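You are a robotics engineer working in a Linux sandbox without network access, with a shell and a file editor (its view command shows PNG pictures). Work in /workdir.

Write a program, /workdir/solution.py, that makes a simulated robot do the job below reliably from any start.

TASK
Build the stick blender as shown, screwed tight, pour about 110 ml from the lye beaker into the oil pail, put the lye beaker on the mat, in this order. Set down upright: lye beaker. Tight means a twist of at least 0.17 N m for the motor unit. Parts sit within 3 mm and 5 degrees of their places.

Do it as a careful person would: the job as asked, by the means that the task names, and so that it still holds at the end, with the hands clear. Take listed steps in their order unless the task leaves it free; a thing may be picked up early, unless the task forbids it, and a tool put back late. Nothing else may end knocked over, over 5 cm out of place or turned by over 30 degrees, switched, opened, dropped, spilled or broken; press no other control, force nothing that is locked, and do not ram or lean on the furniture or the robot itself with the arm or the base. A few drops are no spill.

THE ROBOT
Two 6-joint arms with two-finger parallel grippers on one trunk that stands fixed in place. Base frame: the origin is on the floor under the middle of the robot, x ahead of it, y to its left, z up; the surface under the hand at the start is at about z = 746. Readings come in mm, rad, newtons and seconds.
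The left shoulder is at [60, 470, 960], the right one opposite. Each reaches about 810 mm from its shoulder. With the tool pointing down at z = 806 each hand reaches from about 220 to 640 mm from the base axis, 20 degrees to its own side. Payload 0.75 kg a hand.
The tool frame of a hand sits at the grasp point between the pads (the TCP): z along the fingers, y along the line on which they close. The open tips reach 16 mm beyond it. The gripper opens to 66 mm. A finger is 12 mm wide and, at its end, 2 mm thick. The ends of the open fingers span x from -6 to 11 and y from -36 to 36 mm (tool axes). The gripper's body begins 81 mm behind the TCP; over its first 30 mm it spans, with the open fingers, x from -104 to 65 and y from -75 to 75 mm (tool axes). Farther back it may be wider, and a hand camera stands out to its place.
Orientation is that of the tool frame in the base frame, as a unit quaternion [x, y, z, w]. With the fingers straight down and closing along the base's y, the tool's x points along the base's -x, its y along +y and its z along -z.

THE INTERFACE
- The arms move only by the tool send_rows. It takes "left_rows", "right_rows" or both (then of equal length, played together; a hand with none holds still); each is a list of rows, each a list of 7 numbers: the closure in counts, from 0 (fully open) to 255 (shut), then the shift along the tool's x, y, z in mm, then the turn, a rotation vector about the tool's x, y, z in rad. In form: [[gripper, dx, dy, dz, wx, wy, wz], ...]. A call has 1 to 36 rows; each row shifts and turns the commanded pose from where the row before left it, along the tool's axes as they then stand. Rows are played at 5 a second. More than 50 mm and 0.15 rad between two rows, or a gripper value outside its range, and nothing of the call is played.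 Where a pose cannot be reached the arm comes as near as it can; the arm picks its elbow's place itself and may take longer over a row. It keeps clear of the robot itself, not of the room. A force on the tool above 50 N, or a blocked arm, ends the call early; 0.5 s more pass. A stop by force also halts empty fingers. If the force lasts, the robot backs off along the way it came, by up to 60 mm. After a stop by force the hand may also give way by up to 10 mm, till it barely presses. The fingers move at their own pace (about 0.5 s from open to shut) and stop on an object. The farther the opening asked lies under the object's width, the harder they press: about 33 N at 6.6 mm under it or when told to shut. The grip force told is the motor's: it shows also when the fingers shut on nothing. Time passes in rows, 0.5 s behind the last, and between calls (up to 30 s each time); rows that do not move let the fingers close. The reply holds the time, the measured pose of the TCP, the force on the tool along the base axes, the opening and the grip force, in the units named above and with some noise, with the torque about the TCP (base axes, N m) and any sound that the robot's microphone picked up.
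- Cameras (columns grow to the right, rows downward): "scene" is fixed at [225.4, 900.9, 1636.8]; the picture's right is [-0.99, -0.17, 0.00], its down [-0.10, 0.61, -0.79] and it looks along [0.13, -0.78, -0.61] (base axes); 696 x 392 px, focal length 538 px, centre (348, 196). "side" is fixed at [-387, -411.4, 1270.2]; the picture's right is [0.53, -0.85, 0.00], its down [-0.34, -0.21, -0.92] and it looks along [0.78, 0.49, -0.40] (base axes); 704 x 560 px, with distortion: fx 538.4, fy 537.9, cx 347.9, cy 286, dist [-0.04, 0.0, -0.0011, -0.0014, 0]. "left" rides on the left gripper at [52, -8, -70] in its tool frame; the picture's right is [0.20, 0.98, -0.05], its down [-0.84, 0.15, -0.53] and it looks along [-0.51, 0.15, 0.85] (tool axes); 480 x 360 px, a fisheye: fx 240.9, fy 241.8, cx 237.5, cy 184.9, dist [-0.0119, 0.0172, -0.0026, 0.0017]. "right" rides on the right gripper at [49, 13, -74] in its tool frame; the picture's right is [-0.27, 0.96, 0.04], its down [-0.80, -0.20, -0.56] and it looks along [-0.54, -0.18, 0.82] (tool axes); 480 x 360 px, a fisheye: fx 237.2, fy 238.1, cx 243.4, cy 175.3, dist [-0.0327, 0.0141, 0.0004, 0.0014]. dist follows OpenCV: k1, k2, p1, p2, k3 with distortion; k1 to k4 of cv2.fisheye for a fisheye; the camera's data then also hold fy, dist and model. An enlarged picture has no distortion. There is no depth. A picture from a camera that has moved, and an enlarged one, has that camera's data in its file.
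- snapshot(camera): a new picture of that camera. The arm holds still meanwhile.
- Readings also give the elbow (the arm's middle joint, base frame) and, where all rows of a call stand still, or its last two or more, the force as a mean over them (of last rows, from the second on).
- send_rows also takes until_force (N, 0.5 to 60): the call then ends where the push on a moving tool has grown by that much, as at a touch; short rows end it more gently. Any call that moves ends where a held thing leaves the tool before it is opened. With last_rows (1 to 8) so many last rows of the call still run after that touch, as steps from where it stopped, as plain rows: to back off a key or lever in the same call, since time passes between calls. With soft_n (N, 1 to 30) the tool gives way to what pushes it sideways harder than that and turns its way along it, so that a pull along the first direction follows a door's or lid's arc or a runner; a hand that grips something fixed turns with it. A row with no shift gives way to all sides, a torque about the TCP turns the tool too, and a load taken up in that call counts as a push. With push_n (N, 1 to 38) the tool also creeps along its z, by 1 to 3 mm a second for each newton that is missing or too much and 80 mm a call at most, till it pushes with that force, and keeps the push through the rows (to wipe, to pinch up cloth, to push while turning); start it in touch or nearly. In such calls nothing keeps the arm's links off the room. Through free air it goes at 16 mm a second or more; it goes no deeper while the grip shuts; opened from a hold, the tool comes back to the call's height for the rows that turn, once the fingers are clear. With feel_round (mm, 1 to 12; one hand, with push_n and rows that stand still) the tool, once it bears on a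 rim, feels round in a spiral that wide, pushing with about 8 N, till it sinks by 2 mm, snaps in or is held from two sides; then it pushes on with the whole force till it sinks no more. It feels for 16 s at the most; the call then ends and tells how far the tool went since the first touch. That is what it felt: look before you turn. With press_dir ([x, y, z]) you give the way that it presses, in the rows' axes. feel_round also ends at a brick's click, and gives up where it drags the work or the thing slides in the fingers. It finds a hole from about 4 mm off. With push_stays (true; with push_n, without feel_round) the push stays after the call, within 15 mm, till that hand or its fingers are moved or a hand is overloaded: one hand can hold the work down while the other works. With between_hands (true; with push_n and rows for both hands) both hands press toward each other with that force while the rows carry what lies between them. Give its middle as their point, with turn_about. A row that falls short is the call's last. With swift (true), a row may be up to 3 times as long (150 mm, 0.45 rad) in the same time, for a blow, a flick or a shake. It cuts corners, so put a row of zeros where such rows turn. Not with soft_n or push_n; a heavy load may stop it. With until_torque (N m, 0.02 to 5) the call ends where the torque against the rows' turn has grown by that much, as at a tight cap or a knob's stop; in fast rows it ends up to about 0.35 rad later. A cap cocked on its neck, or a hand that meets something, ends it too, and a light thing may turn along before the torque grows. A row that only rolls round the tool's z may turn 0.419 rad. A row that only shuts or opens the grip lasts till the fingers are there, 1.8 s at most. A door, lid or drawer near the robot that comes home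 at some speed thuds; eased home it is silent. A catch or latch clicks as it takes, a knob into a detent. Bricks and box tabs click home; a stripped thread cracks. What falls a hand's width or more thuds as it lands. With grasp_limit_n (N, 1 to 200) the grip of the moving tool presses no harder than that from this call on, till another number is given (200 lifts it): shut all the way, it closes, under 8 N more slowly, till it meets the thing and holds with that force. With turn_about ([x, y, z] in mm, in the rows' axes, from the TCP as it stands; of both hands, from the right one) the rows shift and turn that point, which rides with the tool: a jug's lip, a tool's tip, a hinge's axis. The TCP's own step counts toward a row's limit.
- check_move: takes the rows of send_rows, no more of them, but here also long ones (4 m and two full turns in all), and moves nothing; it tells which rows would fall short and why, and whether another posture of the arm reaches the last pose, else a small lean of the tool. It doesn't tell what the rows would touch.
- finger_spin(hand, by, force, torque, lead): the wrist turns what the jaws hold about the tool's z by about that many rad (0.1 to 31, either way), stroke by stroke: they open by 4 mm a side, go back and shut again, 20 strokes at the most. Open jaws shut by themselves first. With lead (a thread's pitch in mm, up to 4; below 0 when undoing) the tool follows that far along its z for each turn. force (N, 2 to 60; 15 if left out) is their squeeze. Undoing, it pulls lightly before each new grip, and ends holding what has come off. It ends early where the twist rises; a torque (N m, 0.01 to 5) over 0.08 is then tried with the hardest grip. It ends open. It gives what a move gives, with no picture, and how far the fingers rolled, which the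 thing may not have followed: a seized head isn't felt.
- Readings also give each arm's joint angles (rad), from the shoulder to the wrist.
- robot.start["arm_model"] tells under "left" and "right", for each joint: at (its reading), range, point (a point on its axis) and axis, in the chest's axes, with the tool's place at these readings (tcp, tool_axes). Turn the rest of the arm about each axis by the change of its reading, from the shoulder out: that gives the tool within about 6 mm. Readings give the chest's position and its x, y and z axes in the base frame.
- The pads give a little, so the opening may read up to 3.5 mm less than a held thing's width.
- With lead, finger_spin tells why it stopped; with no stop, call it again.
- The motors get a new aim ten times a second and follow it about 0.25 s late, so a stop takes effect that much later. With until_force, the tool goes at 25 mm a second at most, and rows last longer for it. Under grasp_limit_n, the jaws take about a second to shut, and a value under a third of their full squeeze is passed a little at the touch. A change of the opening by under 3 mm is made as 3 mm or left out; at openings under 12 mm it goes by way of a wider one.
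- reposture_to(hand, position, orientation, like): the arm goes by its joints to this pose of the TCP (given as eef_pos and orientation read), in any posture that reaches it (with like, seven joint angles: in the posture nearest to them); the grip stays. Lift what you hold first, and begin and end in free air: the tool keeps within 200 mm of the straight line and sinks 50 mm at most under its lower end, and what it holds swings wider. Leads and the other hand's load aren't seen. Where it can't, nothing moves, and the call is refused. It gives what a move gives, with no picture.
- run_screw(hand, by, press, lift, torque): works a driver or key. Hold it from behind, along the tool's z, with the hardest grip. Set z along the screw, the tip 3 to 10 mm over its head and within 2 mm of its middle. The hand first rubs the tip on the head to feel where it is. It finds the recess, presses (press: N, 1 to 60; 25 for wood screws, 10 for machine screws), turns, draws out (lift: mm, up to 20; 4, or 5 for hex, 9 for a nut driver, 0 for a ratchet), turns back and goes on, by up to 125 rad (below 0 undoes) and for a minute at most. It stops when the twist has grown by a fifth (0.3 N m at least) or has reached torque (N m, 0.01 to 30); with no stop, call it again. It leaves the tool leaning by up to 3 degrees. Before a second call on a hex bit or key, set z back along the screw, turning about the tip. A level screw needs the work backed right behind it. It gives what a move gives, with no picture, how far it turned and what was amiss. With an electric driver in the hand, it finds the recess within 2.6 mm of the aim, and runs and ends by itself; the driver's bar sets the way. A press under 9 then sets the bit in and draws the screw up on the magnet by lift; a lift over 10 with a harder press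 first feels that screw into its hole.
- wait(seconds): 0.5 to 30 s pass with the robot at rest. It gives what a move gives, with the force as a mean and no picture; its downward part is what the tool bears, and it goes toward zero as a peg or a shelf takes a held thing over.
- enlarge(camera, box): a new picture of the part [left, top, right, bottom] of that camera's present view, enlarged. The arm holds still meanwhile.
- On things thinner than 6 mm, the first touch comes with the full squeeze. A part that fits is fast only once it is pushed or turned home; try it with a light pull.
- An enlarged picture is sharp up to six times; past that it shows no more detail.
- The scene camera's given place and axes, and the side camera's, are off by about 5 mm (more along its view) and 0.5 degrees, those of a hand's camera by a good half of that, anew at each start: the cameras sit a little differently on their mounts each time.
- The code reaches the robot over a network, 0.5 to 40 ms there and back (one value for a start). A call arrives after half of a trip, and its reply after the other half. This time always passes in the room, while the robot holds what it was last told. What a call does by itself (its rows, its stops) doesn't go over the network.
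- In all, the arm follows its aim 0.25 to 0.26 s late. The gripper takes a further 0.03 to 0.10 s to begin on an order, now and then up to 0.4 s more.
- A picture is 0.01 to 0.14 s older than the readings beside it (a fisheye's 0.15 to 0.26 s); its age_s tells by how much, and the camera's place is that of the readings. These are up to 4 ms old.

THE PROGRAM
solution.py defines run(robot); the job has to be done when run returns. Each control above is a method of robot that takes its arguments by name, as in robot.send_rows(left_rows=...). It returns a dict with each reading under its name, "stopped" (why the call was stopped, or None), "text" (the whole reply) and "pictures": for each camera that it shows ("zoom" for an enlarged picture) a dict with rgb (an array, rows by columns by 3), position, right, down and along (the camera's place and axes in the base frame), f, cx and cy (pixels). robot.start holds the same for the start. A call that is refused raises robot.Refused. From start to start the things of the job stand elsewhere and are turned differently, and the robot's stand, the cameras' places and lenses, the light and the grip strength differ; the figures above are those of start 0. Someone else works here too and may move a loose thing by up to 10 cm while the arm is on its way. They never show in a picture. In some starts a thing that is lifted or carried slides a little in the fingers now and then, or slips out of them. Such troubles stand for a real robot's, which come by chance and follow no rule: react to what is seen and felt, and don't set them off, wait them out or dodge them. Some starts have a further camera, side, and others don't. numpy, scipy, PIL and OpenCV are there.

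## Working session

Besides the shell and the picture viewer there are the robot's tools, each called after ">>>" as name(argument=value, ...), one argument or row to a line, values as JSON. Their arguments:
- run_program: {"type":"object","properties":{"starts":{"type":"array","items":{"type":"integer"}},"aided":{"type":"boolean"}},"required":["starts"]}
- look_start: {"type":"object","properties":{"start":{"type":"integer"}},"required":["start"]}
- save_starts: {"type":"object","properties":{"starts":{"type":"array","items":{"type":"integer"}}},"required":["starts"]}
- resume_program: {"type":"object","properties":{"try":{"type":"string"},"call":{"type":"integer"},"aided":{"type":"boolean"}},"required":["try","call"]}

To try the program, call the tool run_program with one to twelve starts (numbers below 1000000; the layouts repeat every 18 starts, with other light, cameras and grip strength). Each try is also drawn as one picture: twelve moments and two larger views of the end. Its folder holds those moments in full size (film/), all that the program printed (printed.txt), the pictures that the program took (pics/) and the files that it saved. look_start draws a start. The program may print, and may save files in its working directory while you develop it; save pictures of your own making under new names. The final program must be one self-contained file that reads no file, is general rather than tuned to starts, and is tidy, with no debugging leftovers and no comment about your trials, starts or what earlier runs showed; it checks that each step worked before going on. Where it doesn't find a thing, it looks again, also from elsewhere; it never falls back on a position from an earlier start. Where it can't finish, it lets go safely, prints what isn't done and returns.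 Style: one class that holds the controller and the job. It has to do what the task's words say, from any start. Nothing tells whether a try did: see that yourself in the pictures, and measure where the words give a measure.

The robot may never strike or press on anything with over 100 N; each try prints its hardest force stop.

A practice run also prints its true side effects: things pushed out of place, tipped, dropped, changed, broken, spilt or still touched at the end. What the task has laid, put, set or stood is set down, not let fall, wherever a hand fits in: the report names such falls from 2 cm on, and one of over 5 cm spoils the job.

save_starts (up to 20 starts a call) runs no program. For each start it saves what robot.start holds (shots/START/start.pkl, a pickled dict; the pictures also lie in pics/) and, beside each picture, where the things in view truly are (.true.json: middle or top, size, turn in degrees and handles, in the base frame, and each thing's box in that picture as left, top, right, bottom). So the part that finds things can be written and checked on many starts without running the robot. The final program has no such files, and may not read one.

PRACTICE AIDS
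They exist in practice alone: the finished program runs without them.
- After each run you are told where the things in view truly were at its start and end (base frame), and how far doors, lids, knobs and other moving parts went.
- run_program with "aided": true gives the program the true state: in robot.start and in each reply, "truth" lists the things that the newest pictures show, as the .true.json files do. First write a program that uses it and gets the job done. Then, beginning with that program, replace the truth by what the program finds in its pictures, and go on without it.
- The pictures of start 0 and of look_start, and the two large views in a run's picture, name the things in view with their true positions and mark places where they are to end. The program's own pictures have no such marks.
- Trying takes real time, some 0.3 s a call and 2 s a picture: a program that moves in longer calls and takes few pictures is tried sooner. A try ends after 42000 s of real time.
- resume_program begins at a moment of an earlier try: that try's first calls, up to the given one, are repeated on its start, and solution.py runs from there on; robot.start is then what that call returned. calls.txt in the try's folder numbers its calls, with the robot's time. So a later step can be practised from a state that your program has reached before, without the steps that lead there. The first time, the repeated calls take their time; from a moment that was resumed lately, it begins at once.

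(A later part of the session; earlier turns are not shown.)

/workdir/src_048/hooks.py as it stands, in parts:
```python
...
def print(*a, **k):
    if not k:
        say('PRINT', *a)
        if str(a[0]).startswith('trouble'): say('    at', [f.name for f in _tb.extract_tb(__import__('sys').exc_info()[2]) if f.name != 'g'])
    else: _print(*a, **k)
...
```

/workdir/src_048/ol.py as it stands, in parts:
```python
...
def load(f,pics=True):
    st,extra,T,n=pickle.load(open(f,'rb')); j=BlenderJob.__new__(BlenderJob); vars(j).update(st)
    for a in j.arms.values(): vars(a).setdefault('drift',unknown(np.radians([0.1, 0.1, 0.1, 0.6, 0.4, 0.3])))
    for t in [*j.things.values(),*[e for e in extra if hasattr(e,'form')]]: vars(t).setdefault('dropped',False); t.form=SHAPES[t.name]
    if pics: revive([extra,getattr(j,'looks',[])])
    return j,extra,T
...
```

```bash
cd /workdir && sed -n 1832,1995p src/main.py; cat src/inject.py src/lg.sh src/sm.sh; awk '$2>860 && $2<1040' runs/049_start9013/calls.txt | awk '{printf "%s:%s:%s ", $1,$2,substr($4,1,2)}'
```

```text
                raise RuntimeError(f"the {name} is not fast")

    # -------------------------------------------------------------------------------------- pouring

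    def pouring_poses(self, bearing, side, extra, tilts):
        """The beaker's poses as it tilts toward the pail's middle along a bearing.

        The hand points to a side of that bearing, and the lip is an extra height above the lowest one possible.
        """
        pail, beaker = self.things["pail"], SHAPES["beaker"]
        height = np.minimum(LIP_INSET / np.tan(tilts) + RIM_GAP / np.sin(tilts) + pail.form.height,
                            beaker.height * np.cos(tilts) + CARRY_HEIGHT)
        lips = (height + extra)[..., None] * UP + [LIP_INSET - bore("pail", pail.form.height), 0, 0]
        return (shift(place(self.pose(pail))) @ turn(Z, bearing) @ shift(lips) @ turn(Y, tilts)
                @ shift([-beaker.radius, 0, -beaker.height]) @ turn(Z, side))

    def plan_pour(self, arm, grasp, start):
        """The best way to carry the beaker from a posture to the pail, to pour, and to go on to the mat."""
        if grasp[Z, Z] < -0.92:  # fingers that come so steeply from above would be in the lye's way
            return Record(cost=np.inf)
        beaker = self.things["beaker"]
        ways = np.column_stack(grid(SPINS[::2], np.radians([-110, -90, -70, -50, 50, 70, 90, 110]), (0, 25)))
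        tools = self.pouring_poses(*ways.T[..., None], TILTS[::11]) @ grasp
        costs, q = self.rate_paths(arm, tools, start, gap=HANDLING["beaker"].width, cargo=(beaker, inv(grasp)))
        costs += 0.5 * abs(np.cos(ways[:, 1])) + ways[:, 2] / 50
        for i in np.argsort(costs)[:6]:
            if costs[i] < np.inf:
                onward = self.rate_holds(arm, beaker, grasp, self.on_mat(), q[i, -tools.shape[1]])[0].min()
                if onward < np.inf:
                    return Record(cost=costs[i] + onward, way=ways[i], postures=list(q[i]))
        return Record(cost=np.inf)

    def on_mat(self):
        return shift(self.top_of(self.things["mat"]))

    def level_in_pail(self):
        pail = self.things["pail"]
        return self.level_in(pail, self.glance(self.middle(pail), 200, self.arms.values()), np.arange(15, 75, 0.1))

    def tilt_beaker(self, arm, way, first, last):
        """Tilts the beaker about its lip, slowly where the lye runs."""
        paces = np.where((beaker_keeps(TILTS) < self.fill + 15) & (last > first), 0.012, 0.04)
        rows = np.cumsum(TILTS[0] / paces)
        first, last = np.interp([first, last], TILTS, rows)
        tilts = np.interp(np.linspace(first, last, int(abs(last - first)) + 2)[1:], rows, TILTS)
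        self.follow(arm, self.path_through(arm, self.pouring_poses(*way, tilts) @ self.present_grasp(arm.held)))

    def pour_lye(self):
        """Tilts the beaker till it can hold no more than should stay in it, and checks the rise in the pail."""
        beaker, pail = self.things["beaker"], self.things["pail"]
        self.lay_ready(beaker)
        arm = self.pick(beaker, partial(self.using_cost, beaker))
        watcher, tilt = self.other(arm), TILTS[0]
        for _ in range(3):
            plan = self.plan_pour(arm, self.present_grasp(beaker), arm.q)
            if plan.cost == np.inf:
                raise RuntimeError("the beaker cannot be brought to the pail")
            self.line(arm, self.pouring_poses(*plan.way, tilt) @ self.present_grasp(beaker))
            arm.sweep = [arm.q, *plan.postures[-9:]]
            self.watch(watcher, self.middle(pail) + 0.8 * pail.form.radius * spoke(SPINS), (0.6, 1.0))
            arm.sweep = []
            if self.still_in_place(watcher, pail, 260):
                break
            self.park(watcher)
        else:
            raise RuntimeError("the pail does not stay in its place")
        self.measure_held(beaker, ["pail"])
        self.line(arm, self.pouring_poses(*plan.way, tilt) @ self.present_grasp(beaker))
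        if self.oil_level is None:
            self.oil_level = self.level_in_pail() - MENISCUS["pail"]
        rest = self.fill - DOSE
        try:
            for _ in range(3):
                last, tilt = tilt, np.interp(-rest, -beaker_keeps(TILTS), TILTS)
                self.tilt_beaker(arm, plan.way, last, tilt)
                self.pause(3)
                poured = volume("pail", self.oil_level, self.level_in_pail())
                if poured > DOSE - 20:
                    break
                rest -= (DOSE - poured) / 2
        finally:
            self.tilt_beaker(arm, plan.way, np.arccos(self.pose(beaker)[Z, Z]), TILTS[0])
        print(f"the pail has taken about {poured:.0f} ml of the beaker's {self.fill:.0f} ml")

    def put_beaker_on_mat(self):
        beaker, mat = self.things["beaker"], self.things["mat"]
        arm = beaker.holder or self.pick(beaker, partial(self.placing_cost, beaker, self.on_mat()))
        watcher = self.other(arm)
        for _ in range(3):
            self.park(watcher)
            pose = self.carry_over(arm, beaker, self.on_mat())
            tools = self.drawn_back(pose @ self.present_grasp(beaker), np.array([[0], [APPROACH]]))
            arm.sweep = [arm.q, *self.joints(arm, tools, np.sign(arm.q[4]))]
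            self.watch(watcher, self.middle(mat) + 0.7 * mat.form.radius * spoke(SPINS), (0.5, 1.2))
            arm.sweep = []
            if self.still_in_place(watcher, mat, 260):
                break
        self.measure_held(beaker, ["mat"])
        self.set_down(arm, beaker, pose)
        beaker.ground, beaker.clarity = pose[Z, 3], 0.18  # with little in it, it hardly shows
        self.still_in_place(arm, beaker, 260)
        if abs(place(inv(self.pose(mat)) @ self.pose(beaker))[:2]).max() > mat.form.slab[X] - beaker.form.radius:
            raise RuntimeError("the beaker is not on the mat")

    # -------------------------------------------------------------------------------- the whole job

    def put_aside(self, arm, thing):
        """Sets a held thing down at a free spot, or where it is if it has hardly left the table."""
        pose, top = self.pose(thing), max(self.top_of(self.things[name])[Z] for name in self.stack())
        foot = self.point_of(thing, 0) - self.point_of(self.things["jig"], 0)
        lowest = foot[Z] + thing.scale.value[0] * (thing.form.profile[:, :2] @ [-norm(pose[:2, Z]), pose[Z, Z]]).min()
        if lowest < 12 and norm(foot[:2]) > 30:
            self.put_on_table(thing, shift(-UP * lowest) @ pose)
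            self.let_go(arm, self.open_gap(thing), rise=1)
            return
        if norm(foot[:2]) < 30 and foot[Z] < top + HOVER:
            self.line(arm, shift(UP * (top + HOVER - foot[Z])) @ self.tool(arm), stride=8)
        self.park(self.other(arm))
        self.set_down(arm, thing, self.carry_over(arm, thing, self.free_poses(thing)))

    def free_hands(self):
        """Sets down what the hands hold, and notes what has slipped out of them."""
        self.pause()
        for arm in sorted(self.arms.values(), key=lambda arm: bool(arm.held)):
            arm.sweep, thing = [], arm.held
            if thing and self.grips(arm, thing):
                self.put_aside(arm, thing)
            elif thing or arm.closure == 255:
                if thing:
                    self.put(thing, self.pose(thing), STANDING)
                    thing.dropped = thing.lost = True
                self.let_go(arm)

    def find_lost(self):
        for thing in list(self.things.values()):
            if thing.lost:
                self.find_again(self.arms["left" if self.middle(thing)[Y] > 0 else "right"], thing)

    @staticmethod
    def attempt(*actions):
        """Runs some actions; tells whether they went through."""
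        try:
            for action in actions:
                action()
        except Exception as trouble:  # whatever it is, the hands are still to be freed
            print(f"trouble: {trouble}")
            return False
        return True

    def run(self):
        steps = [("find the things", self.survey),
                 *((f"mount the {name}", partial(self.mount, name)) for name in PARTS),
                 ("pour the lye", self.pour_lye),
                 ("put the beaker on the mat", self.put_beaker_on_mat)]
        recovery = (self.free_hands, self.find_lost, self.park_both)
        while steps and (self.attempt(steps[0][1]) or any(self.attempt(*recovery, steps[0][1]) for _ in range(5))):
            steps.pop(0)
        if not any(self.attempt(self.free_hands, self.park_both) for _ in range(3)):
            steps.append(("clear the hands", self.park_both))
        print("not done: " + ", ".join(name for name, _ in steps) if steps else "all done")


def run(robot):
    BlenderJob(robot).run()
import sys
s=open('main.py').read()
def rep(a,b):
    global s
    assert s.count(a)==1,a
    s=s.replace(a,b)
rep("            reached = any(","            self.trace(SPINS[1] * (strokes * stroke + step + 1), rises[0], helper)\n            reached = any(")
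rep("                if poured > DOSE","                self.trace_pour(arm, tilt, poured, self.fill)\n                if poured > DOSE")
rep("        return levels[support.argmax()]","        self.profile = support / 9\n        return levels[support.argmax()]")
rep("def run(self):","def run(self, first=0):")
rep("self.put_beaker_on_mat)]","self.put_beaker_on_mat)][first:]")
open('../solution.py','w').write(s+''.join(open(f).read() for f in ['hooks.py']+sys.argv[1:]))
# lg.sh run start from-pattern [n]
sed -n "/$3/,\$p" /workdir/runs/$1_start$2/log.txt | grep -v -E 'presence|still_in_place' | sed -E 's/ +[0-9]+s +/ /; s/ +/ /g; s/measure_held/mh/; s/ yaw [-0-9.]+//; s/\[ /[/g' | cut -c1-${W:-230} | head -${4:-40}
# sm.sh run [starts]: key events
r=$1; shift; S="$@"; [ -z "$S" ] && S=$(ls -d /workdir/runs/${r}_start* | sed 's/.*start//')
for s in $S; do echo "== $s: $(grep -E 'PRINT|click_home|screw |tighten|push_home|pour tilt|level_in|find_again|lift|!!|Error|settle took| at \[' /workdir/runs/${r}_start$s/log.txt | grep -v -E "'heard: snap'\]|poured about|_set_on2.\]|level_in pail|tighten [ 0-9]" | sed -E 's/ +[0-9]+s +/ /; s/ +/ /g; s/\[ /[/g; s/ \| true-est//; s/ yaw.*//; s/ pics [0-9]+//; s/(settle took [0-9]+).*/\1/; s/[0-9]+_[a-z_]+\.pkl//; s/click_home/click/; s/level_in //; s/PRINT //; s/ true tilt.*//; s/!! send_rows None ..(left|right) hand out of reach.*/short/; s/np.int64//; s/ max F//' | cut -c1-${W:-130} | head -${N:-22} | tr '\n' ';')"; done
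715:864.2:se 716:866.8:se 717:867.8:wa 718:867.8:en 719:867.9:en 720:867.9:en 721:875.2:se 722:876.9:se 723:878.5:se 724:879.5:wa 725:879.5:en 726:879.5:en 727:879.6:en 728:882.2:se 729:883.5:se 730:884.2:se 731:884.9:se 732:885.6:se 733:886.6:wa 734:890.7:se 735:895.9:se 736:900.8:se 737:902.5:se 738:903.8:se 739:904.9:wa 740:904.9:en 741:904.9:en 742:905.0:en 743:905.1:en 744:905.2:en 745:905.2:en 746:905.3:en 747:907.2:se 748:908.2:wa 749:908.2:en 750:908.3:en 751:908.4:en 752:916.2:se 753:923.9:se 754:925.4:se 755:928.9:wa 756:928.9:en 757:929.0:en 758:929.0:en 759:929.1:en 760:931.7:se 761:935.2:wa 762:935.2:en 763:935.3:en 764:935.3:en 765:935.4:en 766:936.6:se 767:940.1:wa 768:940.1:en 769:940.2:en 770:940.2:en 771:940.3:en 772:948.1:se 773:949.6:se 774:951.0:se 775:952.8:se 776:957.5:se 777:961.5:se 778:965.5:se 779:968.2:se 780:969.8:se 781:970.8:wa 782:970.8:en 783:970.8:en 784:970.9:en 785:972.3:se 786:974.6:se 787:975.6:wa 788:975.6:en 789:975.7:en 790:975.8:en 791:979.9:se 792:980.9:wa 793:980.9:en 794:981.0:en 795:981.0:en 796:984.5:se 797:985.8:se 798:989.0:se 799:992.8:se 800:994.3:se 801:995.3:wa 802:995.3:en 803:995.4:en 804:995.4:en 805:995.5:en 806:995.6:en 807:995.7:en 808:995.7:en 809:998.7:se 810:1000.8:se 811:1003.3:se 812:1005.2:se 813:1006.2:wa 814:1007.7:se 815:1011.5:se 816:1014.2:se 817:1017.7:se 818:1019.7:se 819:1020.7:wa 820:1021.6:se 821:1022.5:se 822:1023.6:se 823:1027.4:se 824:1028.9:se 825:1034.9:se 826:1035.9:wa 827:1035.9:en 828:1035.9:en 829:1036.0:en 
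```

```bash
cd /workdir && ls runs/049_start9013/pics | head -8; awk '$4=="enlarge"{n++; if($1>=718 && $1<=830) printf "%s=%d ", $1, n}' runs/049_start9013/calls.txt; echo; cat dev/mont.py; sed -n 1557,1586p src/main.py; sed -n 1213,1241p src/main.py; sed -n 1,3p runs/049_start9013/calls.txt; sed -n 752,756p runs/049_start9013/calls.txt
```

```text
000_left.json
000_left.png
000_right.json
000_right.png
000_scene.json
000_scene.png
000_side.json
000_side.png
718=173 719=174 720=175 725=176 726=177 727=178 740=179 741=180 742=181 743=182 744=183 745=184 746=185 749=186 750=187 751=188 756=189 757=190 758=191 759=192 762=193 763=194 764=195 765=196 768=197 769=198 770=199 771=200 782=201 783=202 784=203 788=204 789=205 790=206 793=207 794=208 795=209 802=210 803=211 804=212 805=213 806=214 807=215 808=216 827=217 828=218 829=219 
import sys
from PIL import Image
def mont(files, out, cols=3, scale=1.0):
    ims=[Image.open(f).convert('RGB') if isinstance(f,str) else Image.fromarray(f) for f in files]
    w=max(i.size[0] for i in ims); h=max(i.size[1] for i in ims)
    rows=(len(ims)+cols-1)//cols
    M=Image.new('RGB',(w*cols,h*rows))
    for i,im in enumerate(ims): M.paste(im,((i%cols)*w,(i//cols)*h))
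    if scale!=1: M=M.resize((int(M.size[0]*scale),int(M.size[1]*scale)),Image.LANCZOS)
    M.save(out)
if __name__=='__main__':
    mont(sys.argv[3:], '/workdir/dev/m.png', int(sys.argv[1]), float(sys.argv[2]))
    def using_cost(self, thing, arm, grasp, posture):
        """What it costs to seat a part, or to pour from the beaker, once it is lifted to a posture."""
        if thing.name == "beaker":
            return self.plan_pour(arm, grasp, posture).cost
        return self.rate_seatings(arm, thing, grasp)[0].min()

    def prospect(self, thing, pose):
        """What it will cost to take a thing from a pose and use it, once the parts before it are in the jig."""
        things, self.things = self.things, {name: Record(**vars(other)) for name, other in self.things.items()}
        for name in itertools.takewhile(lambda name: name != thing.name, PARTS):
            self.note_seated(self.things[name])
        double = self.things[thing.name]
        self.put(double, pose, FIXED)
        cost = self.choose_grasp(double, partial(self.using_cost, double), margins=MARGINS[:1]).cost
        self.things = things
        return cost

    def lay_ready(self, thing):
        """Moves a thing to a free spot if it could not be used from where it is."""
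        if self.prospect(thing, self.pose(thing)) < np.inf:
            return
        poses = np.array([pose for pose in self.free_poses(thing) if self.prospect(thing, pose) < 3])
        placing_cost = partial(self.placing_cost, thing, poses)
        if len(poses) and self.choose_grasp(thing, placing_cost, (1, -1)).cost < np.inf:
            arm = self.pick(thing, placing_cost, (1, -1))
            pose = self.carry_over(arm, thing, poses)
            self.measure_held(thing, [])
            self.set_down(arm, thing, pose)
            self.park(arm)

    def survey(self):
        """Finds all the things and calibrates the arms and cameras on them."""
        looks = self.tour(self.arms.values())
        self.things = {}
        for numbers in self.calibration():
            numbers.value[:] = numbers.expected
        self.align_on_pail(looks)
        self.size_kit(looks)
        for thing in map(self.new_thing, SURVEY_ORDER):
            if not self.find(thing, looks, LEAFLET_AREA if thing.name == "leaflet" else WORK_AREA):
                raise RuntimeError(f"the {thing.name} is not found")
            if thing.name == "leaflet":
                self.fit(looks, [thing], [8, 6, 4, 3, 2], [thing.scale])
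            elif thing.name in ("jig", "shaft", "motor"):
                self.calibrate(looks, [4, 3, 3, 2, 1.5])
        eyes = np.array([place(self.look_pose(look)) for look in looks])
        for station in np.unique(norm(eyes[:, None] - eyes, axis=-1) < 15, axis=0):
            self.align_station(list(itertools.compress(looks, station)))
        for looseness in (20, 6, 2):
            self.calibrate(looks, [3, 2.5, 2], looseness)
        self.calibrate(looks, [1.5, 1, 1, 0.7, 0.7])
        for thing in self.things.values():
            thing.clarity = self.presence(thing, looks)
        level = self.level_in(self.things["beaker"], looks, np.arange(56, 90, 0.1)) - MENISCUS["beaker"]
        self.fill = volume("beaker", BEAKER_FLOOR, level)
        self.put(self.things["jig"], self.pose(self.things["jig"]), FIXED)
        self.things["jig"].seated = self.things["leaflet"].seated = True
        self.floor = 0.0

1 1.1 s wait
2 1.1 s enlarge
3 1.2 s enlarge
752 916.2 s send_rows
753 923.9 s send_rows
754 925.4 s send_rows
755 928.9 s wait
756 928.9 s enlarge
```

```bash
cd /workdir/runs/049_start9013/pics && ls | grep png | sed -n '183,222p' | tr '\n' ' '; F=$(ls | grep png | sed -n '190,204p'); python /workdir/dev/mont.py 4 0.55 $F
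```

```text
1173_zoom.png 1176_zoom.png 1177_zoom.png 1178_zoom.png 1179_zoom.png 117_zoom.png 1180_zoom.png 1183_zoom.png 1184_zoom.png 1185_zoom.png 1186_zoom.png 1187_zoom.png 1190_zoom.png 1191_zoom.png 1192_zoom.png 1193_zoom.png 1194_zoom.png 1197_zoom.png 1198_zoom.png 1199_zoom.png 1203_zoom.png 1204_zoom.png 1205_zoom.png 1206_zoom.png 1207_zoom.png 1212_zoom.png 1213_zoom.png 1214_zoom.png 1218_zoom.png 1219_zoom.png 1220_zoom.png 1223_zoom.png 1224_zoom.png 1225_zoom.png 1229_zoom.png 1230_zoom.png 1231_zoom.png 1232_zoom.png 1233_zoom.png 1234_zoom.png 
```

View /workdir/dev/m.png

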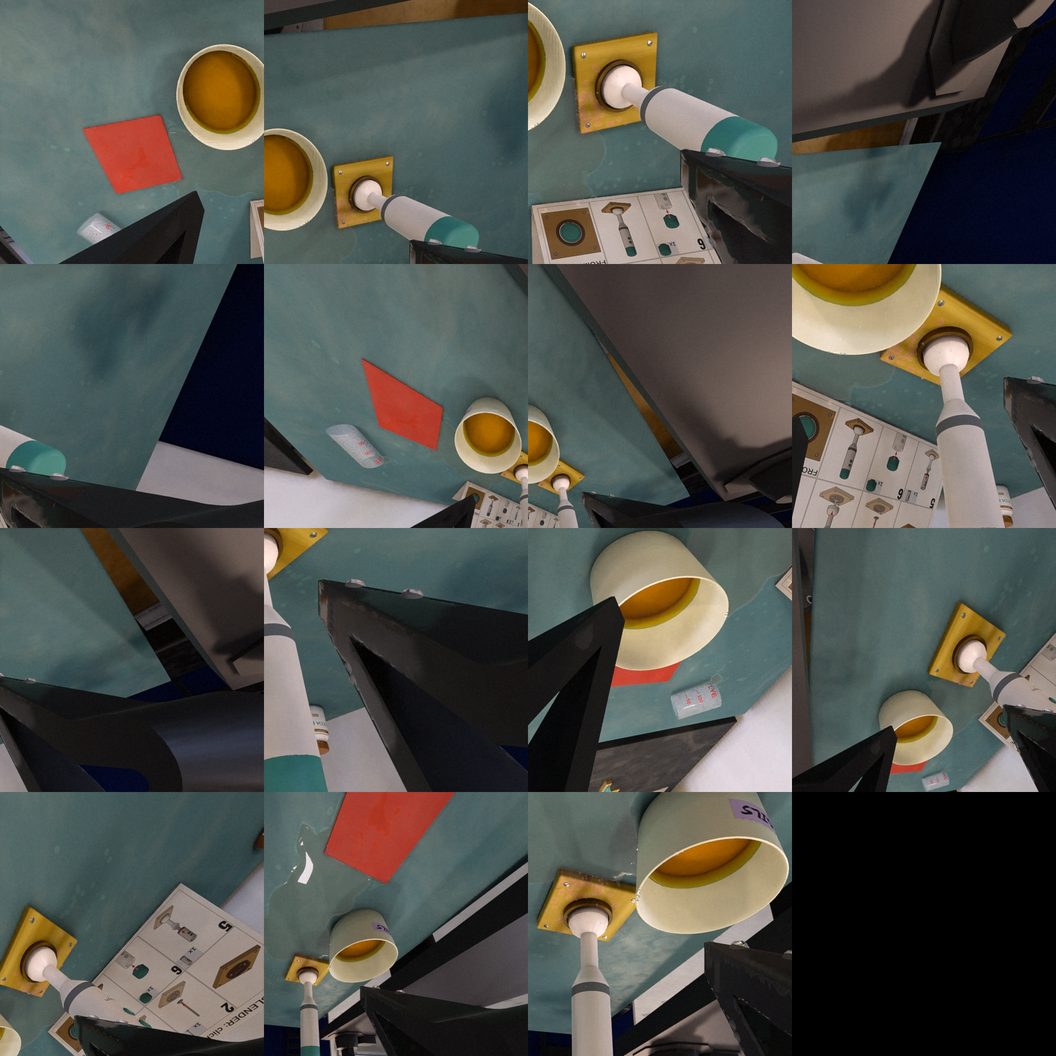

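```bash
cd /workdir/runs/049_start9013/pics && python /workdir/dev/mont.py 4 0.5 $(for n in 718 719 720 727 740 741 742 745 743 744 746 751 756 757 758 759; do echo ${n}_zoom.png; done)
```

```text
Traceback (most recent call last):
  File "/workdir/dev/mont.py", line 12, in <module>
    mont(sys.argv[3:], '/workdir/dev/m.png', int(sys.argv[1]), float(sys.argv[2]))
    ~~~~^^^^^^^^^^^^^^^^^^^^^^^^^^^^^^^^^^^^^^^^^^^^^^^^^^^^^^^^^^^^^^^^^^^^^^^^^^
  File "/workdir/dev/mont.py", line 4, in mont
    ims=[Image.open(f).convert('RGB') if isinstance(f,str) else Image.fromarray(f) for f in files]
         ~~~~~~~~~~^^^
FileNotFoundError: [Errno 2] No such file or directory: '718_zoom.png'
```

View /workdir/dev/m.png

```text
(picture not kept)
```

```bash
cd /workdir/runs/049_start9013/pics && ls | grep png | sort -n | awk -F_ '$1>700 && $1<835' | tr '\n' ' '; ls | grep png | sort -n | awk -F_ '{printf "%s ", $1}' | cut -c1-900
```

```text
701_zoom.png 702_zoom.png 719_zoom.png 720_zoom.png 721_zoom.png 722_zoom.png 725_zoom.png 726_zoom.png 727_zoom.png 728_zoom.png 739_zoom.png 740_zoom.png 741_zoom.png 742_zoom.png 757_zoom.png 758_zoom.png 759_zoom.png 760_zoom.png 767_zoom.png 768_zoom.png 769_zoom.png 775_zoom.png 776_zoom.png 777_zoom.png 790_zoom.png 791_zoom.png 792_zoom.png 793_zoom.png 794_zoom.png 795_zoom.png 796_zoom.png 799_zoom.png 800_zoom.png 801_zoom.png 807_zoom.png 808_zoom.png 809_zoom.png 810_zoom.png 813_zoom.png 814_zoom.png 815_zoom.png 816_zoom.png 819_zoom.png 820_zoom.png 821_zoom.png 822_zoom.png 833_zoom.png 834_zoom.png 000 000 000 000 002 003 004 005 006 007 008 009 016 017 018 019 023 024 025 026 027 032 033 034 035 036 040 041 042 043 047 048 049 050 054 055 056 062 063 064 065 066 069 070 071 072 076 077 078 079 080 083 084 085 086 087 091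 092 093 094 097 098 099 107 108 109 115 116 117 135 136 137 138 141 142 143 144 160 161 162 163 170 171 172 173 183 184 185 192 193 194 209 210 211 212 215 216 217 218 250 251 252 253 259 260 261 262 269 270 271 278 279 280 295 296 297 298 301 302 303 304 312 313 314 315 334 335 336 337 344 345 346 352 353 354 377 378 379 380 383 384 385 386 408 409 410 411 419 420 421 679 680 681 682 689 690 691 700 701 702 719 720 721 722 725 726 727 728 739 740 741 742 757 758 759 760 767 768 769 775 776 777 790 791 792 793 794 795 796 799 800 801 807 808 809 810 813 814 815 816 819 820 821 822 833 834 835 840 841 842 845 846 847 854 855 856 857 858 859 860 880 881 882 885 886 
```

```bash
cd /workdir/runs/049_start9013/pics && python /workdir/dev/mont.py 4 0.5 $(for n in 767 768 769 777 790 791 792 793 794 795 796 801 807 808 809 810; do echo ${n}_zoom.png; done)
```

```text
(no output)
```

View /workdir/dev/m.png

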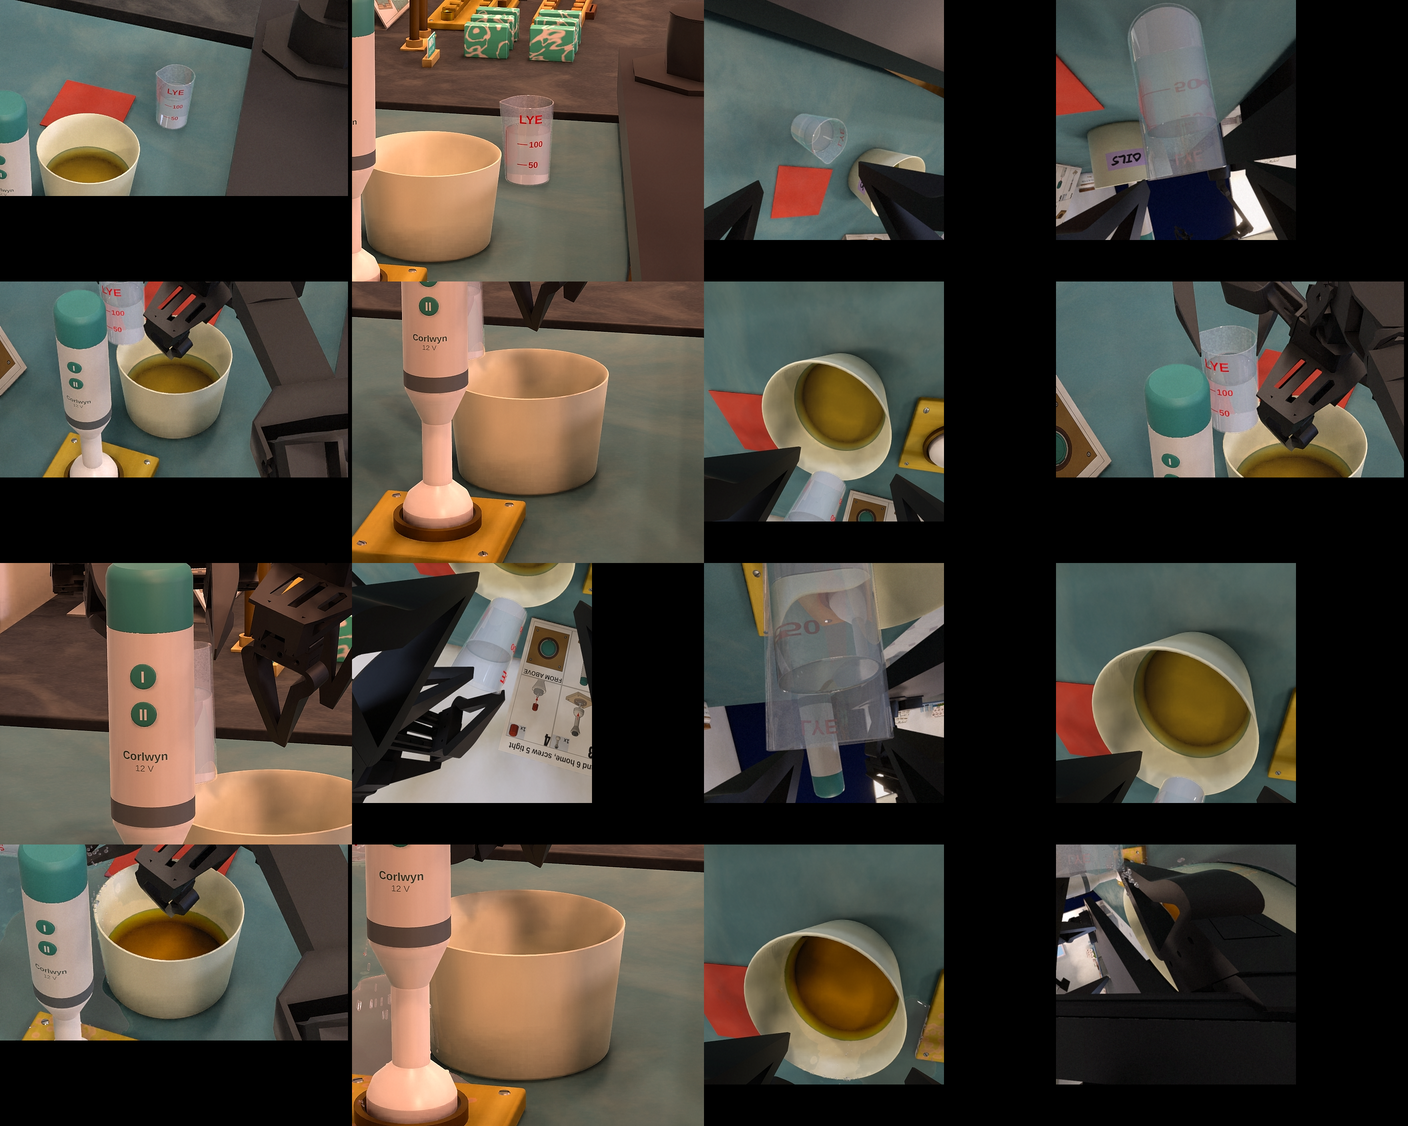

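```bash
cd /workdir/runs/049_start9013/pics && for n in 792 795 796 801 809 810 815 816 821 822; do python - <<E
import json,numpy as np
d=json.load(open('${n}_zoom.json')); print($n,{k:(np.round(v,2).tolist() if k in('position','along','right','down') else v) for k,v in d.items() if k in('position','along','right','camera')})
E
done; python /workdir/dev/mont.py 4 0.5 $(for n in 813 814 815 816 819 820 821 822 833 834 835 842; do echo ${n}_zoom.png; done); cat /workdir/src/ol.py /workdir/src/sim.py
```

```text
792 {'position': [283.5, -57.8, 967.5], 'right': [0.1, 0.98, -0.17], 'along': [0.73, -0.19, -0.66]}
795 {'position': [283.5, -57.8, 967.5], 'right': [0.1, 0.98, -0.17], 'along': [0.73, -0.19, -0.66]}
796 {'position': [461.3, -222.6, 927.9], 'right': [-0.95, -0.27, 0.16], 'along': [-0.25, 0.96, 0.14]}
801 {'position': [283.5, -57.8, 967.5], 'right': [0.1, 0.98, -0.17], 'along': [0.73, -0.19, -0.66]}
809 {'position': [283.5, -57.8, 967.4], 'right': [0.1, 0.98, -0.17], 'along': [0.73, -0.18, -0.66]}
810 {'position': [481.3, -205.2, 922.4], 'right': [-0.2, -0.25, -0.95], 'along': [-0.2, 0.96, -0.21]}
815 {'position': [283.5, -57.8, 967.4], 'right': [0.1, 0.98, -0.17], 'along': [0.73, -0.18, -0.66]}
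816 {'position': [476.7, -205.5, 922.1], 'right': [-0.12, -0.25, -0.96], 'along': [-0.17, 0.96, -0.22]}
821 {'position': [283.5, -57.8, 967.3], 'right': [0.1, 0.98, -0.17], 'along': [0.73, -0.18, -0.66]}
822 {'position': [477.5, -205.9, 925.2], 'right': [-0.13, -0.25, -0.96], 'along': [-0.17, 0.96, -0.22]}
"""offline helpers"""
import os; os.environ['OMP_NUM_THREADS']=os.environ['OPENBLAS_NUM_THREADS']='1'
import sys,pickle,glob,json,time,functools; sys.path.insert(0,'/workdir/dev')
from PIL import Image
from main import *
from mont import mont
from plot import plot
cv2.setNumThreads(1); np.set_printoptions(precision=2,suppress=True,linewidth=200)
NAMES={'rod':'beater rod','shaft':'blender shaft','coupling':'drive coupling','motor':'motor unit','battery':'battery pack','beaker':'lye beaker','pail':'oil pail','mat':'mat'}
@functools.lru_cache(None)
def zooms(d): return sorted(glob.glob(d+'/pics/*zoom.png'),key=lambda f:int(os.path.basename(f).split('_')[0]))
def pic(l):
    f=zooms(l.file[0])[l.file[1]]; d=json.load(open(f[:-3]+'json')); d['rgb']=np.array(Image.open(f).convert('RGB')); return d
def revive(o,seen=None):
    if isinstance(o,(list,tuple)): [revive(x) for x in o]
    elif isinstance(o,dict): [revive(x) for x in o.values()]
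    elif isinstance(o,Record) and hasattr(o,'file') and not hasattr(o,'fields'): vars(o).update(vars(develop(pic(o))))
def load(f,pics=True):
    st,extra,T,n=pickle.load(open(f,'rb')); j=BlenderJob.__new__(BlenderJob); vars(j).update(st)
    for a in j.arms.values(): vars(a).setdefault('drift',unknown(np.radians([0.1, 0.1, 0.1, 0.6, 0.4, 0.3])))
    for t in [*j.things.values(),*[e for e in extra if hasattr(e,'form')]]: vars(t).setdefault('dropped',False); t.form=SHAPES[t.name]
    if pics: revive([extra,getattr(j,'looks',[])])
    return j,extra,T
def survey_of(s): return load(glob.glob(f'/workdir/runs/02[56]_start{s}/st/*end.pkl')[0])
def draw(j,l,things=None,k=1):
    im=cv2.resize(pic(l)['rgb'],None,fx=k,fy=k)
    for t in (j.things.values() if things is None else things):
        s=j.sight(l,t)
        if s is None: continue
        for u in project(l,apply(inv(j.look_pose(l))@j.shape_frame(t),s.points)): cv2.circle(im,tuple(((u+.5)*k*16-8).astype(int).tolist()),16,(255,0,255),-1,cv2.LINE_AA,4)
    return im
def fitin(im,w=480,h=480):
    k=min(w/im.shape[1],h/im.shape[0]); return cv2.resize(im,None,fx=k,fy=k,interpolation=cv2.INTER_AREA)
def show(ims,cols=4,w=480): mont([fitin(i,w,w) for i in ims],'/workdir/dev/m.png',cols)
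def crop(j,l,t,w=200,over=False,pad=1.25):
    seen=inv(j.look_pose(l))@j.shape_frame(t); m=apply(seen,UP[None]*t.form.height/2)[0]; d=unit(m); up=seen[:3,2] if abs(unit(seen[:3,2])@d)<.999 else seen[:3,0]; r=unit(np.cross(d,up)); dn=np.cross(d,r)
    e=np.hypot(t.form.radius,t.form.height/2)*pad; a=np.linspace(-e,e,w); P=m+a[None,:,None]*r+a[:,None,None]*dn
    im=cv2.remap(pic(l)['rgb'],np.ascontiguousarray(project(l,P),np.float32),None,cv2.INTER_CUBIC)
    s=j.sight(l,t)
    if over and s:
        Y=apply(seen,s.points); Y=Y/(Y@d)[:,None]*norm(m)
        for u in (np.c_[Y@r,Y@dn]/e+1)/2*(w-1): cv2.circle(im,tuple((u*16).astype(int).tolist()),12,(255,0,255),-1,cv2.LINE_AA,4)
    return im
def rings(j,t,L,zs,rf,far=False):
    a=np.linspace(0,2*np.pi,48,endpoint=False); S=0; W=0
    for l in L:
        if not j.sight(l,t): continue
        cam=j.look_pose(l); fr=j.shape_frame(t); seen=inv(cam)@fr; z,b=grid(zs,a); r=rf(z); Q=np.c_[r*np.cos(b),r*np.sin(b),z]; P=apply(seen,Q)
        n=edge_normals(l,P,np.c_[-np.sin(b),np.cos(b),0*b]@seen[:3,:3].T); u=project(l,P); ok=in_frame(l,u)&~hides(t.form,Q,place(inv(seen)))
        S=S+(edge_support(l,u,n,.5)*ok).reshape(len(zs),-1).sum(1); W=W+ok.reshape(len(zs),-1).sum(1)
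    return np.convolve(S/(W+20),np.ones(5)/5,'same')
def relook(j,d,n):
    """rebuild the look for picture n, taken in the job's present posture"""
    l=Record(file=(d,n)); p=pic(l); vars(l).update(vars(develop(p))); l.posture=j.posture(); l.slack=np.zeros(6)
    l.camera=min(j.cameras.values(),key=lambda c:norm(place(j.camera_pose(c,c.mount,l.posture))+UP*j.table.value-p['position'])); l.mount=j.mount_of(l.camera.arm,p); return l
def unroll(j,l,t,zs,rf,angles):
    seen=inv(j.look_pose(l))@j.shape_frame(t); e=place(inv(seen)); z,a=np.meshgrid(zs[::-1],angles+np.arctan2(e[1],e[0]),indexing='ij')
    P=rf(z)[...,None]*spoke(a)+z[...,None]*UP
    return cv2.remap(pic(l)['rgb'],np.ascontiguousarray(project(l,apply(seen,P.reshape(-1,3))).reshape(z.shape+(2,)),np.float32),None,cv2.INTER_CUBIC)
"""the whole job on made-up layouts, with perfect sight and ideal arms: tests the planning alone"""
from ol import *
import main, traceback
from multiprocessing import Pool
LAY=pickle.load(open('/workdir/dev/layouts.pkl','rb'))
class Sim(BlenderJob):
    def call(s,*a,**k): raise NotImplementedError
    def pause(s,t=0): pass
    def follow(s,arm,path,force=None):
        arm.q=arm.aim=np.array(path[-1]); w=weight_torques(arm.q,arm.load)[1]
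    def check_aim(s,*a): pass
    def set_gap(s,arm,gap,**k): arm.gap=gap; arm.closure=255*(1-gap/OPENING)
    def close_on(s,arm,t): arm.gap=HANDLING[t.name].width*t.scale.value[0]-1.5; arm.closure=255; return True
    def survey(s): pass
    def look(s,*a): return []
    def still_in_place(s,*a): return True
    def measure_held(s,*a): pass
    def check_seat(s,*a): pass
    def lower(s,arm,goal,stride=3): s.line(arm,goal); return 0
    def click_home(s,*a): return True
    def lift(s,arm,t):
        BlenderJob.lift(s,arm,t); w=weight_torques(arm.q,arm.load)[1]
        if w>10.25: s.notes.append('W%.1f:%s'%(w,t.name))
        if s.margin<1: s.notes.append('m%d:%s'%(s.margin,t.name))
    def set_down(s,arm,t,pose):
        if s.oil_level is None: s.notes.append('moved:'+t.name)
        BlenderJob.set_down(s,arm,t,pose)
    def screw(s,arm,part,stroke,press,twist,helper=None):
        tool,axis=s.tool(arm),shift(s.middle(part))
        if part.name=='body': s.notes.append('aloft%d'%stroke)
        s.follow(arm,s.path_through(arm,axis@turn(Z,-SPINS[1]*np.linspace(0,stroke,2*stroke+1)[1:])@inv(axis)@tool)[:2*s.random.integers(1,stroke+1)]); return True
    def level_in_pail(s): return 35 if s.oil_level is None else 41
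    def attempt(s,*actions):
        try:
            for a in actions: a()
        except Exception as e:
            s.notes.append('[%s @%s]'%(repr(e)[14:-2] if type(e) is RuntimeError else repr(e),'>'.join([f.name for f in traceback.extract_tb(e.__traceback__)][2:5]))); s.troubles+=1
            if s.troubles==1: pickle.dump((dict(vars(s)),(),{},0),open('/workdir/dev/sim_%d.pkl'%s.seed,'wb'))
            if s.troubles>=3: raise KeyboardInterrupt
            return False
        return True
def make(seed):
    r=np.random.default_rng(seed); pick=lambda:LAY[r.integers(18)]
    j=load(pick()['f'],False)[0]; j.__class__=Sim; j.seed=seed; j.notes=[]; j.troubles=0; j.random=r; T=j.things; j.oil_level=None
    for t in T.values():
        for k,v in vars(j.new_thing(t.name)).items(): vars(t).setdefault(k,v)
    while True:
        F=shift([r.uniform(395,515),np.clip(place(pick()['F'])[1]+r.normal(0,35),-75,250),0])@turn(Z,np.radians(r.uniform(-15,15)))
        if norm((place(F)-SHOULDERS['left'])[:2])<690: break
    o=pick(); done=['jig','mat','leaflet']
    for n in done: j.put_on_table(T[n],F@o['rel'][n])
    for n in ('pail','beaker','motor','shaft','battery','rod','coupling'):
        t=T[n]
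        while True:
            p=apply(F,(pick()['mid'][r.choice(PARTS) if n in PARTS else n]+r.normal(0,45,3))[None]*[1,1,0])[0]
            j.put_on_table(t,shift(p)@(turn(Z,r.uniform(0,7))@lying_stance(t.form,t.scale.value[0]) if n=='motor' else IDENTITY))
            P=apply(j.shape_frame(t),np.vstack([a*spoke(SPINS)+z*UP for a,z,_ in [*t.form.profile,(27*(n=='motor'),t.form.height/2,0)]]))
            d=norm((p-SHOULDERS['left' if n in PARTS else 'right'])[:2])
            if P[:,0].min()>192 and p[0]<645 and 200<d<dict(beaker=690,motor=720).get(n,770) and all(distance_to(T[m].form,apply(inv(j.shape_frame(T[m])),Q)).min()>28 for m in done for Q in (P,P*[1,1,0]+UP*(95 if m=='pail' else 10))): break
        done.append(n)
    return j
def one(seed):
    j=make(seed); t0=time.time(); main.print=lambda *a:None; ok=True
    try: j.run()
    except KeyboardInterrupt: ok=False
    return '%d %s %.0fs %s'%(seed,'ok' if ok else 'FAIL',time.time()-t0,' '.join(dict.fromkeys(j.notes)))
if __name__=='__main__':
    S=range(*map(int,sys.argv[1].split(':'))) if ':' in sys.argv[1] else map(int,sys.argv[1:])
    for l in Pool(2).imap_unordered(one,S): print(l,flush=True)
```

View /workdir/dev/m.png

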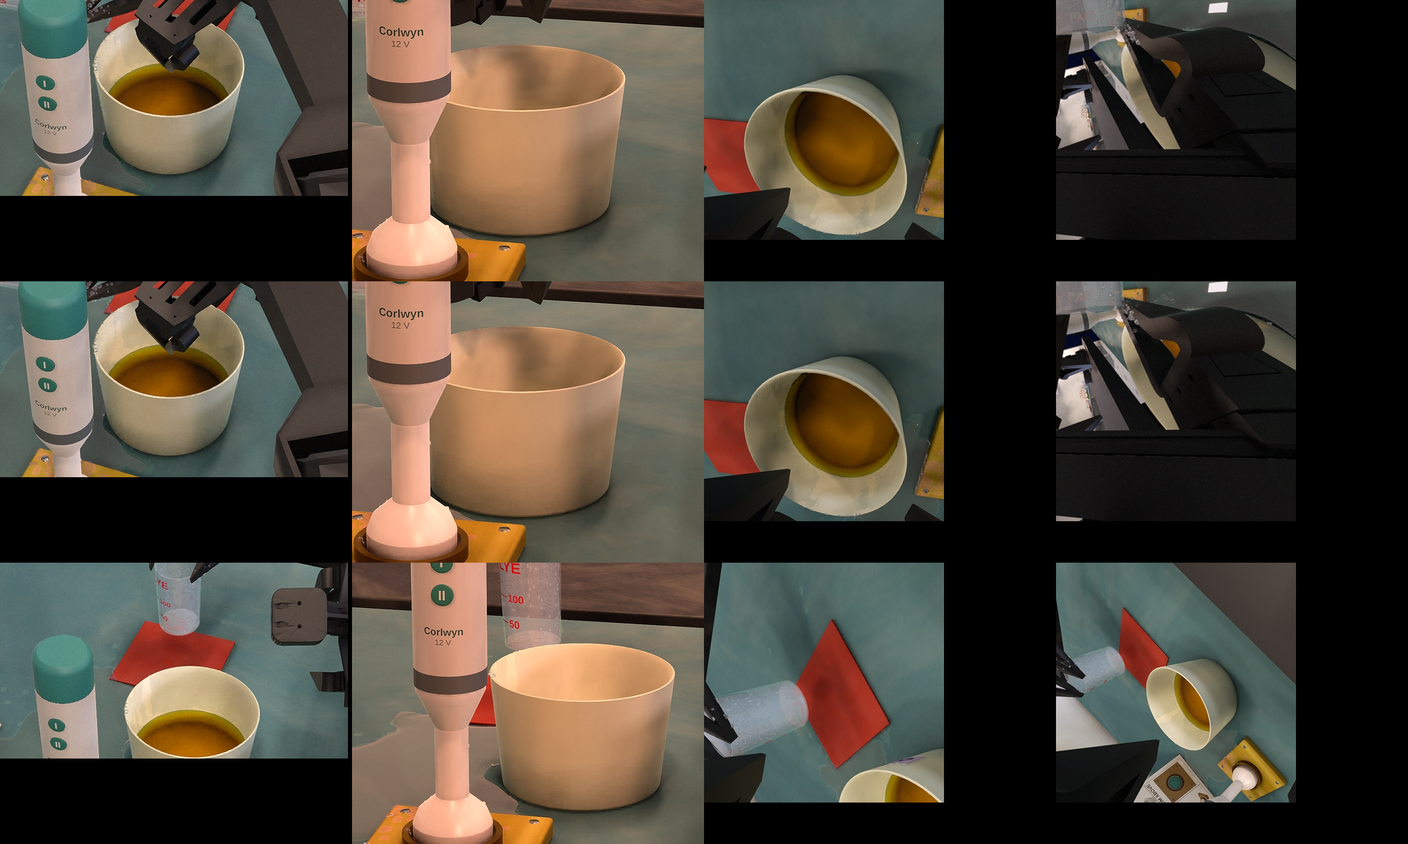

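```bash
cd /workdir/runs/049_start9013/pics && python /workdir/dev/mont.py 3 0.72 $(for n in 793 794 795 799 800 801 ; do echo ${n}_zoom.png; done); for n in 769 777 796 810 860; do python - <<E
import json,numpy as np
d=json.load(open('${n}_zoom.json')); print($n,{k:(np.round(v,2).tolist() if k in('position','along','right','down') else v) for k,v in d.items() if k in('position','along','right','camera')})
E
done
```

```text
769 {'position': [245.2, -462.0, 1021.1], 'right': [-0.16, 0.92, 0.35], 'along': [0.5, 0.39, -0.78]}
777 {'position': [285.6, -451.7, 831.5], 'right': [-0.98, -0.11, 0.18], 'along': [-0.08, 0.98, 0.16]}
796 {'position': [461.3, -222.6, 927.9], 'right': [-0.95, -0.27, 0.16], 'along': [-0.25, 0.96, 0.14]}
810 {'position': [481.3, -205.2, 922.4], 'right': [-0.2, -0.25, -0.95], 'along': [-0.2, 0.96, -0.21]}
860 {'position': [392.2, -393.9, 881.2], 'right': [-0.96, 0.23, 0.16], 'along': [0.25, 0.96, 0.15]}
```

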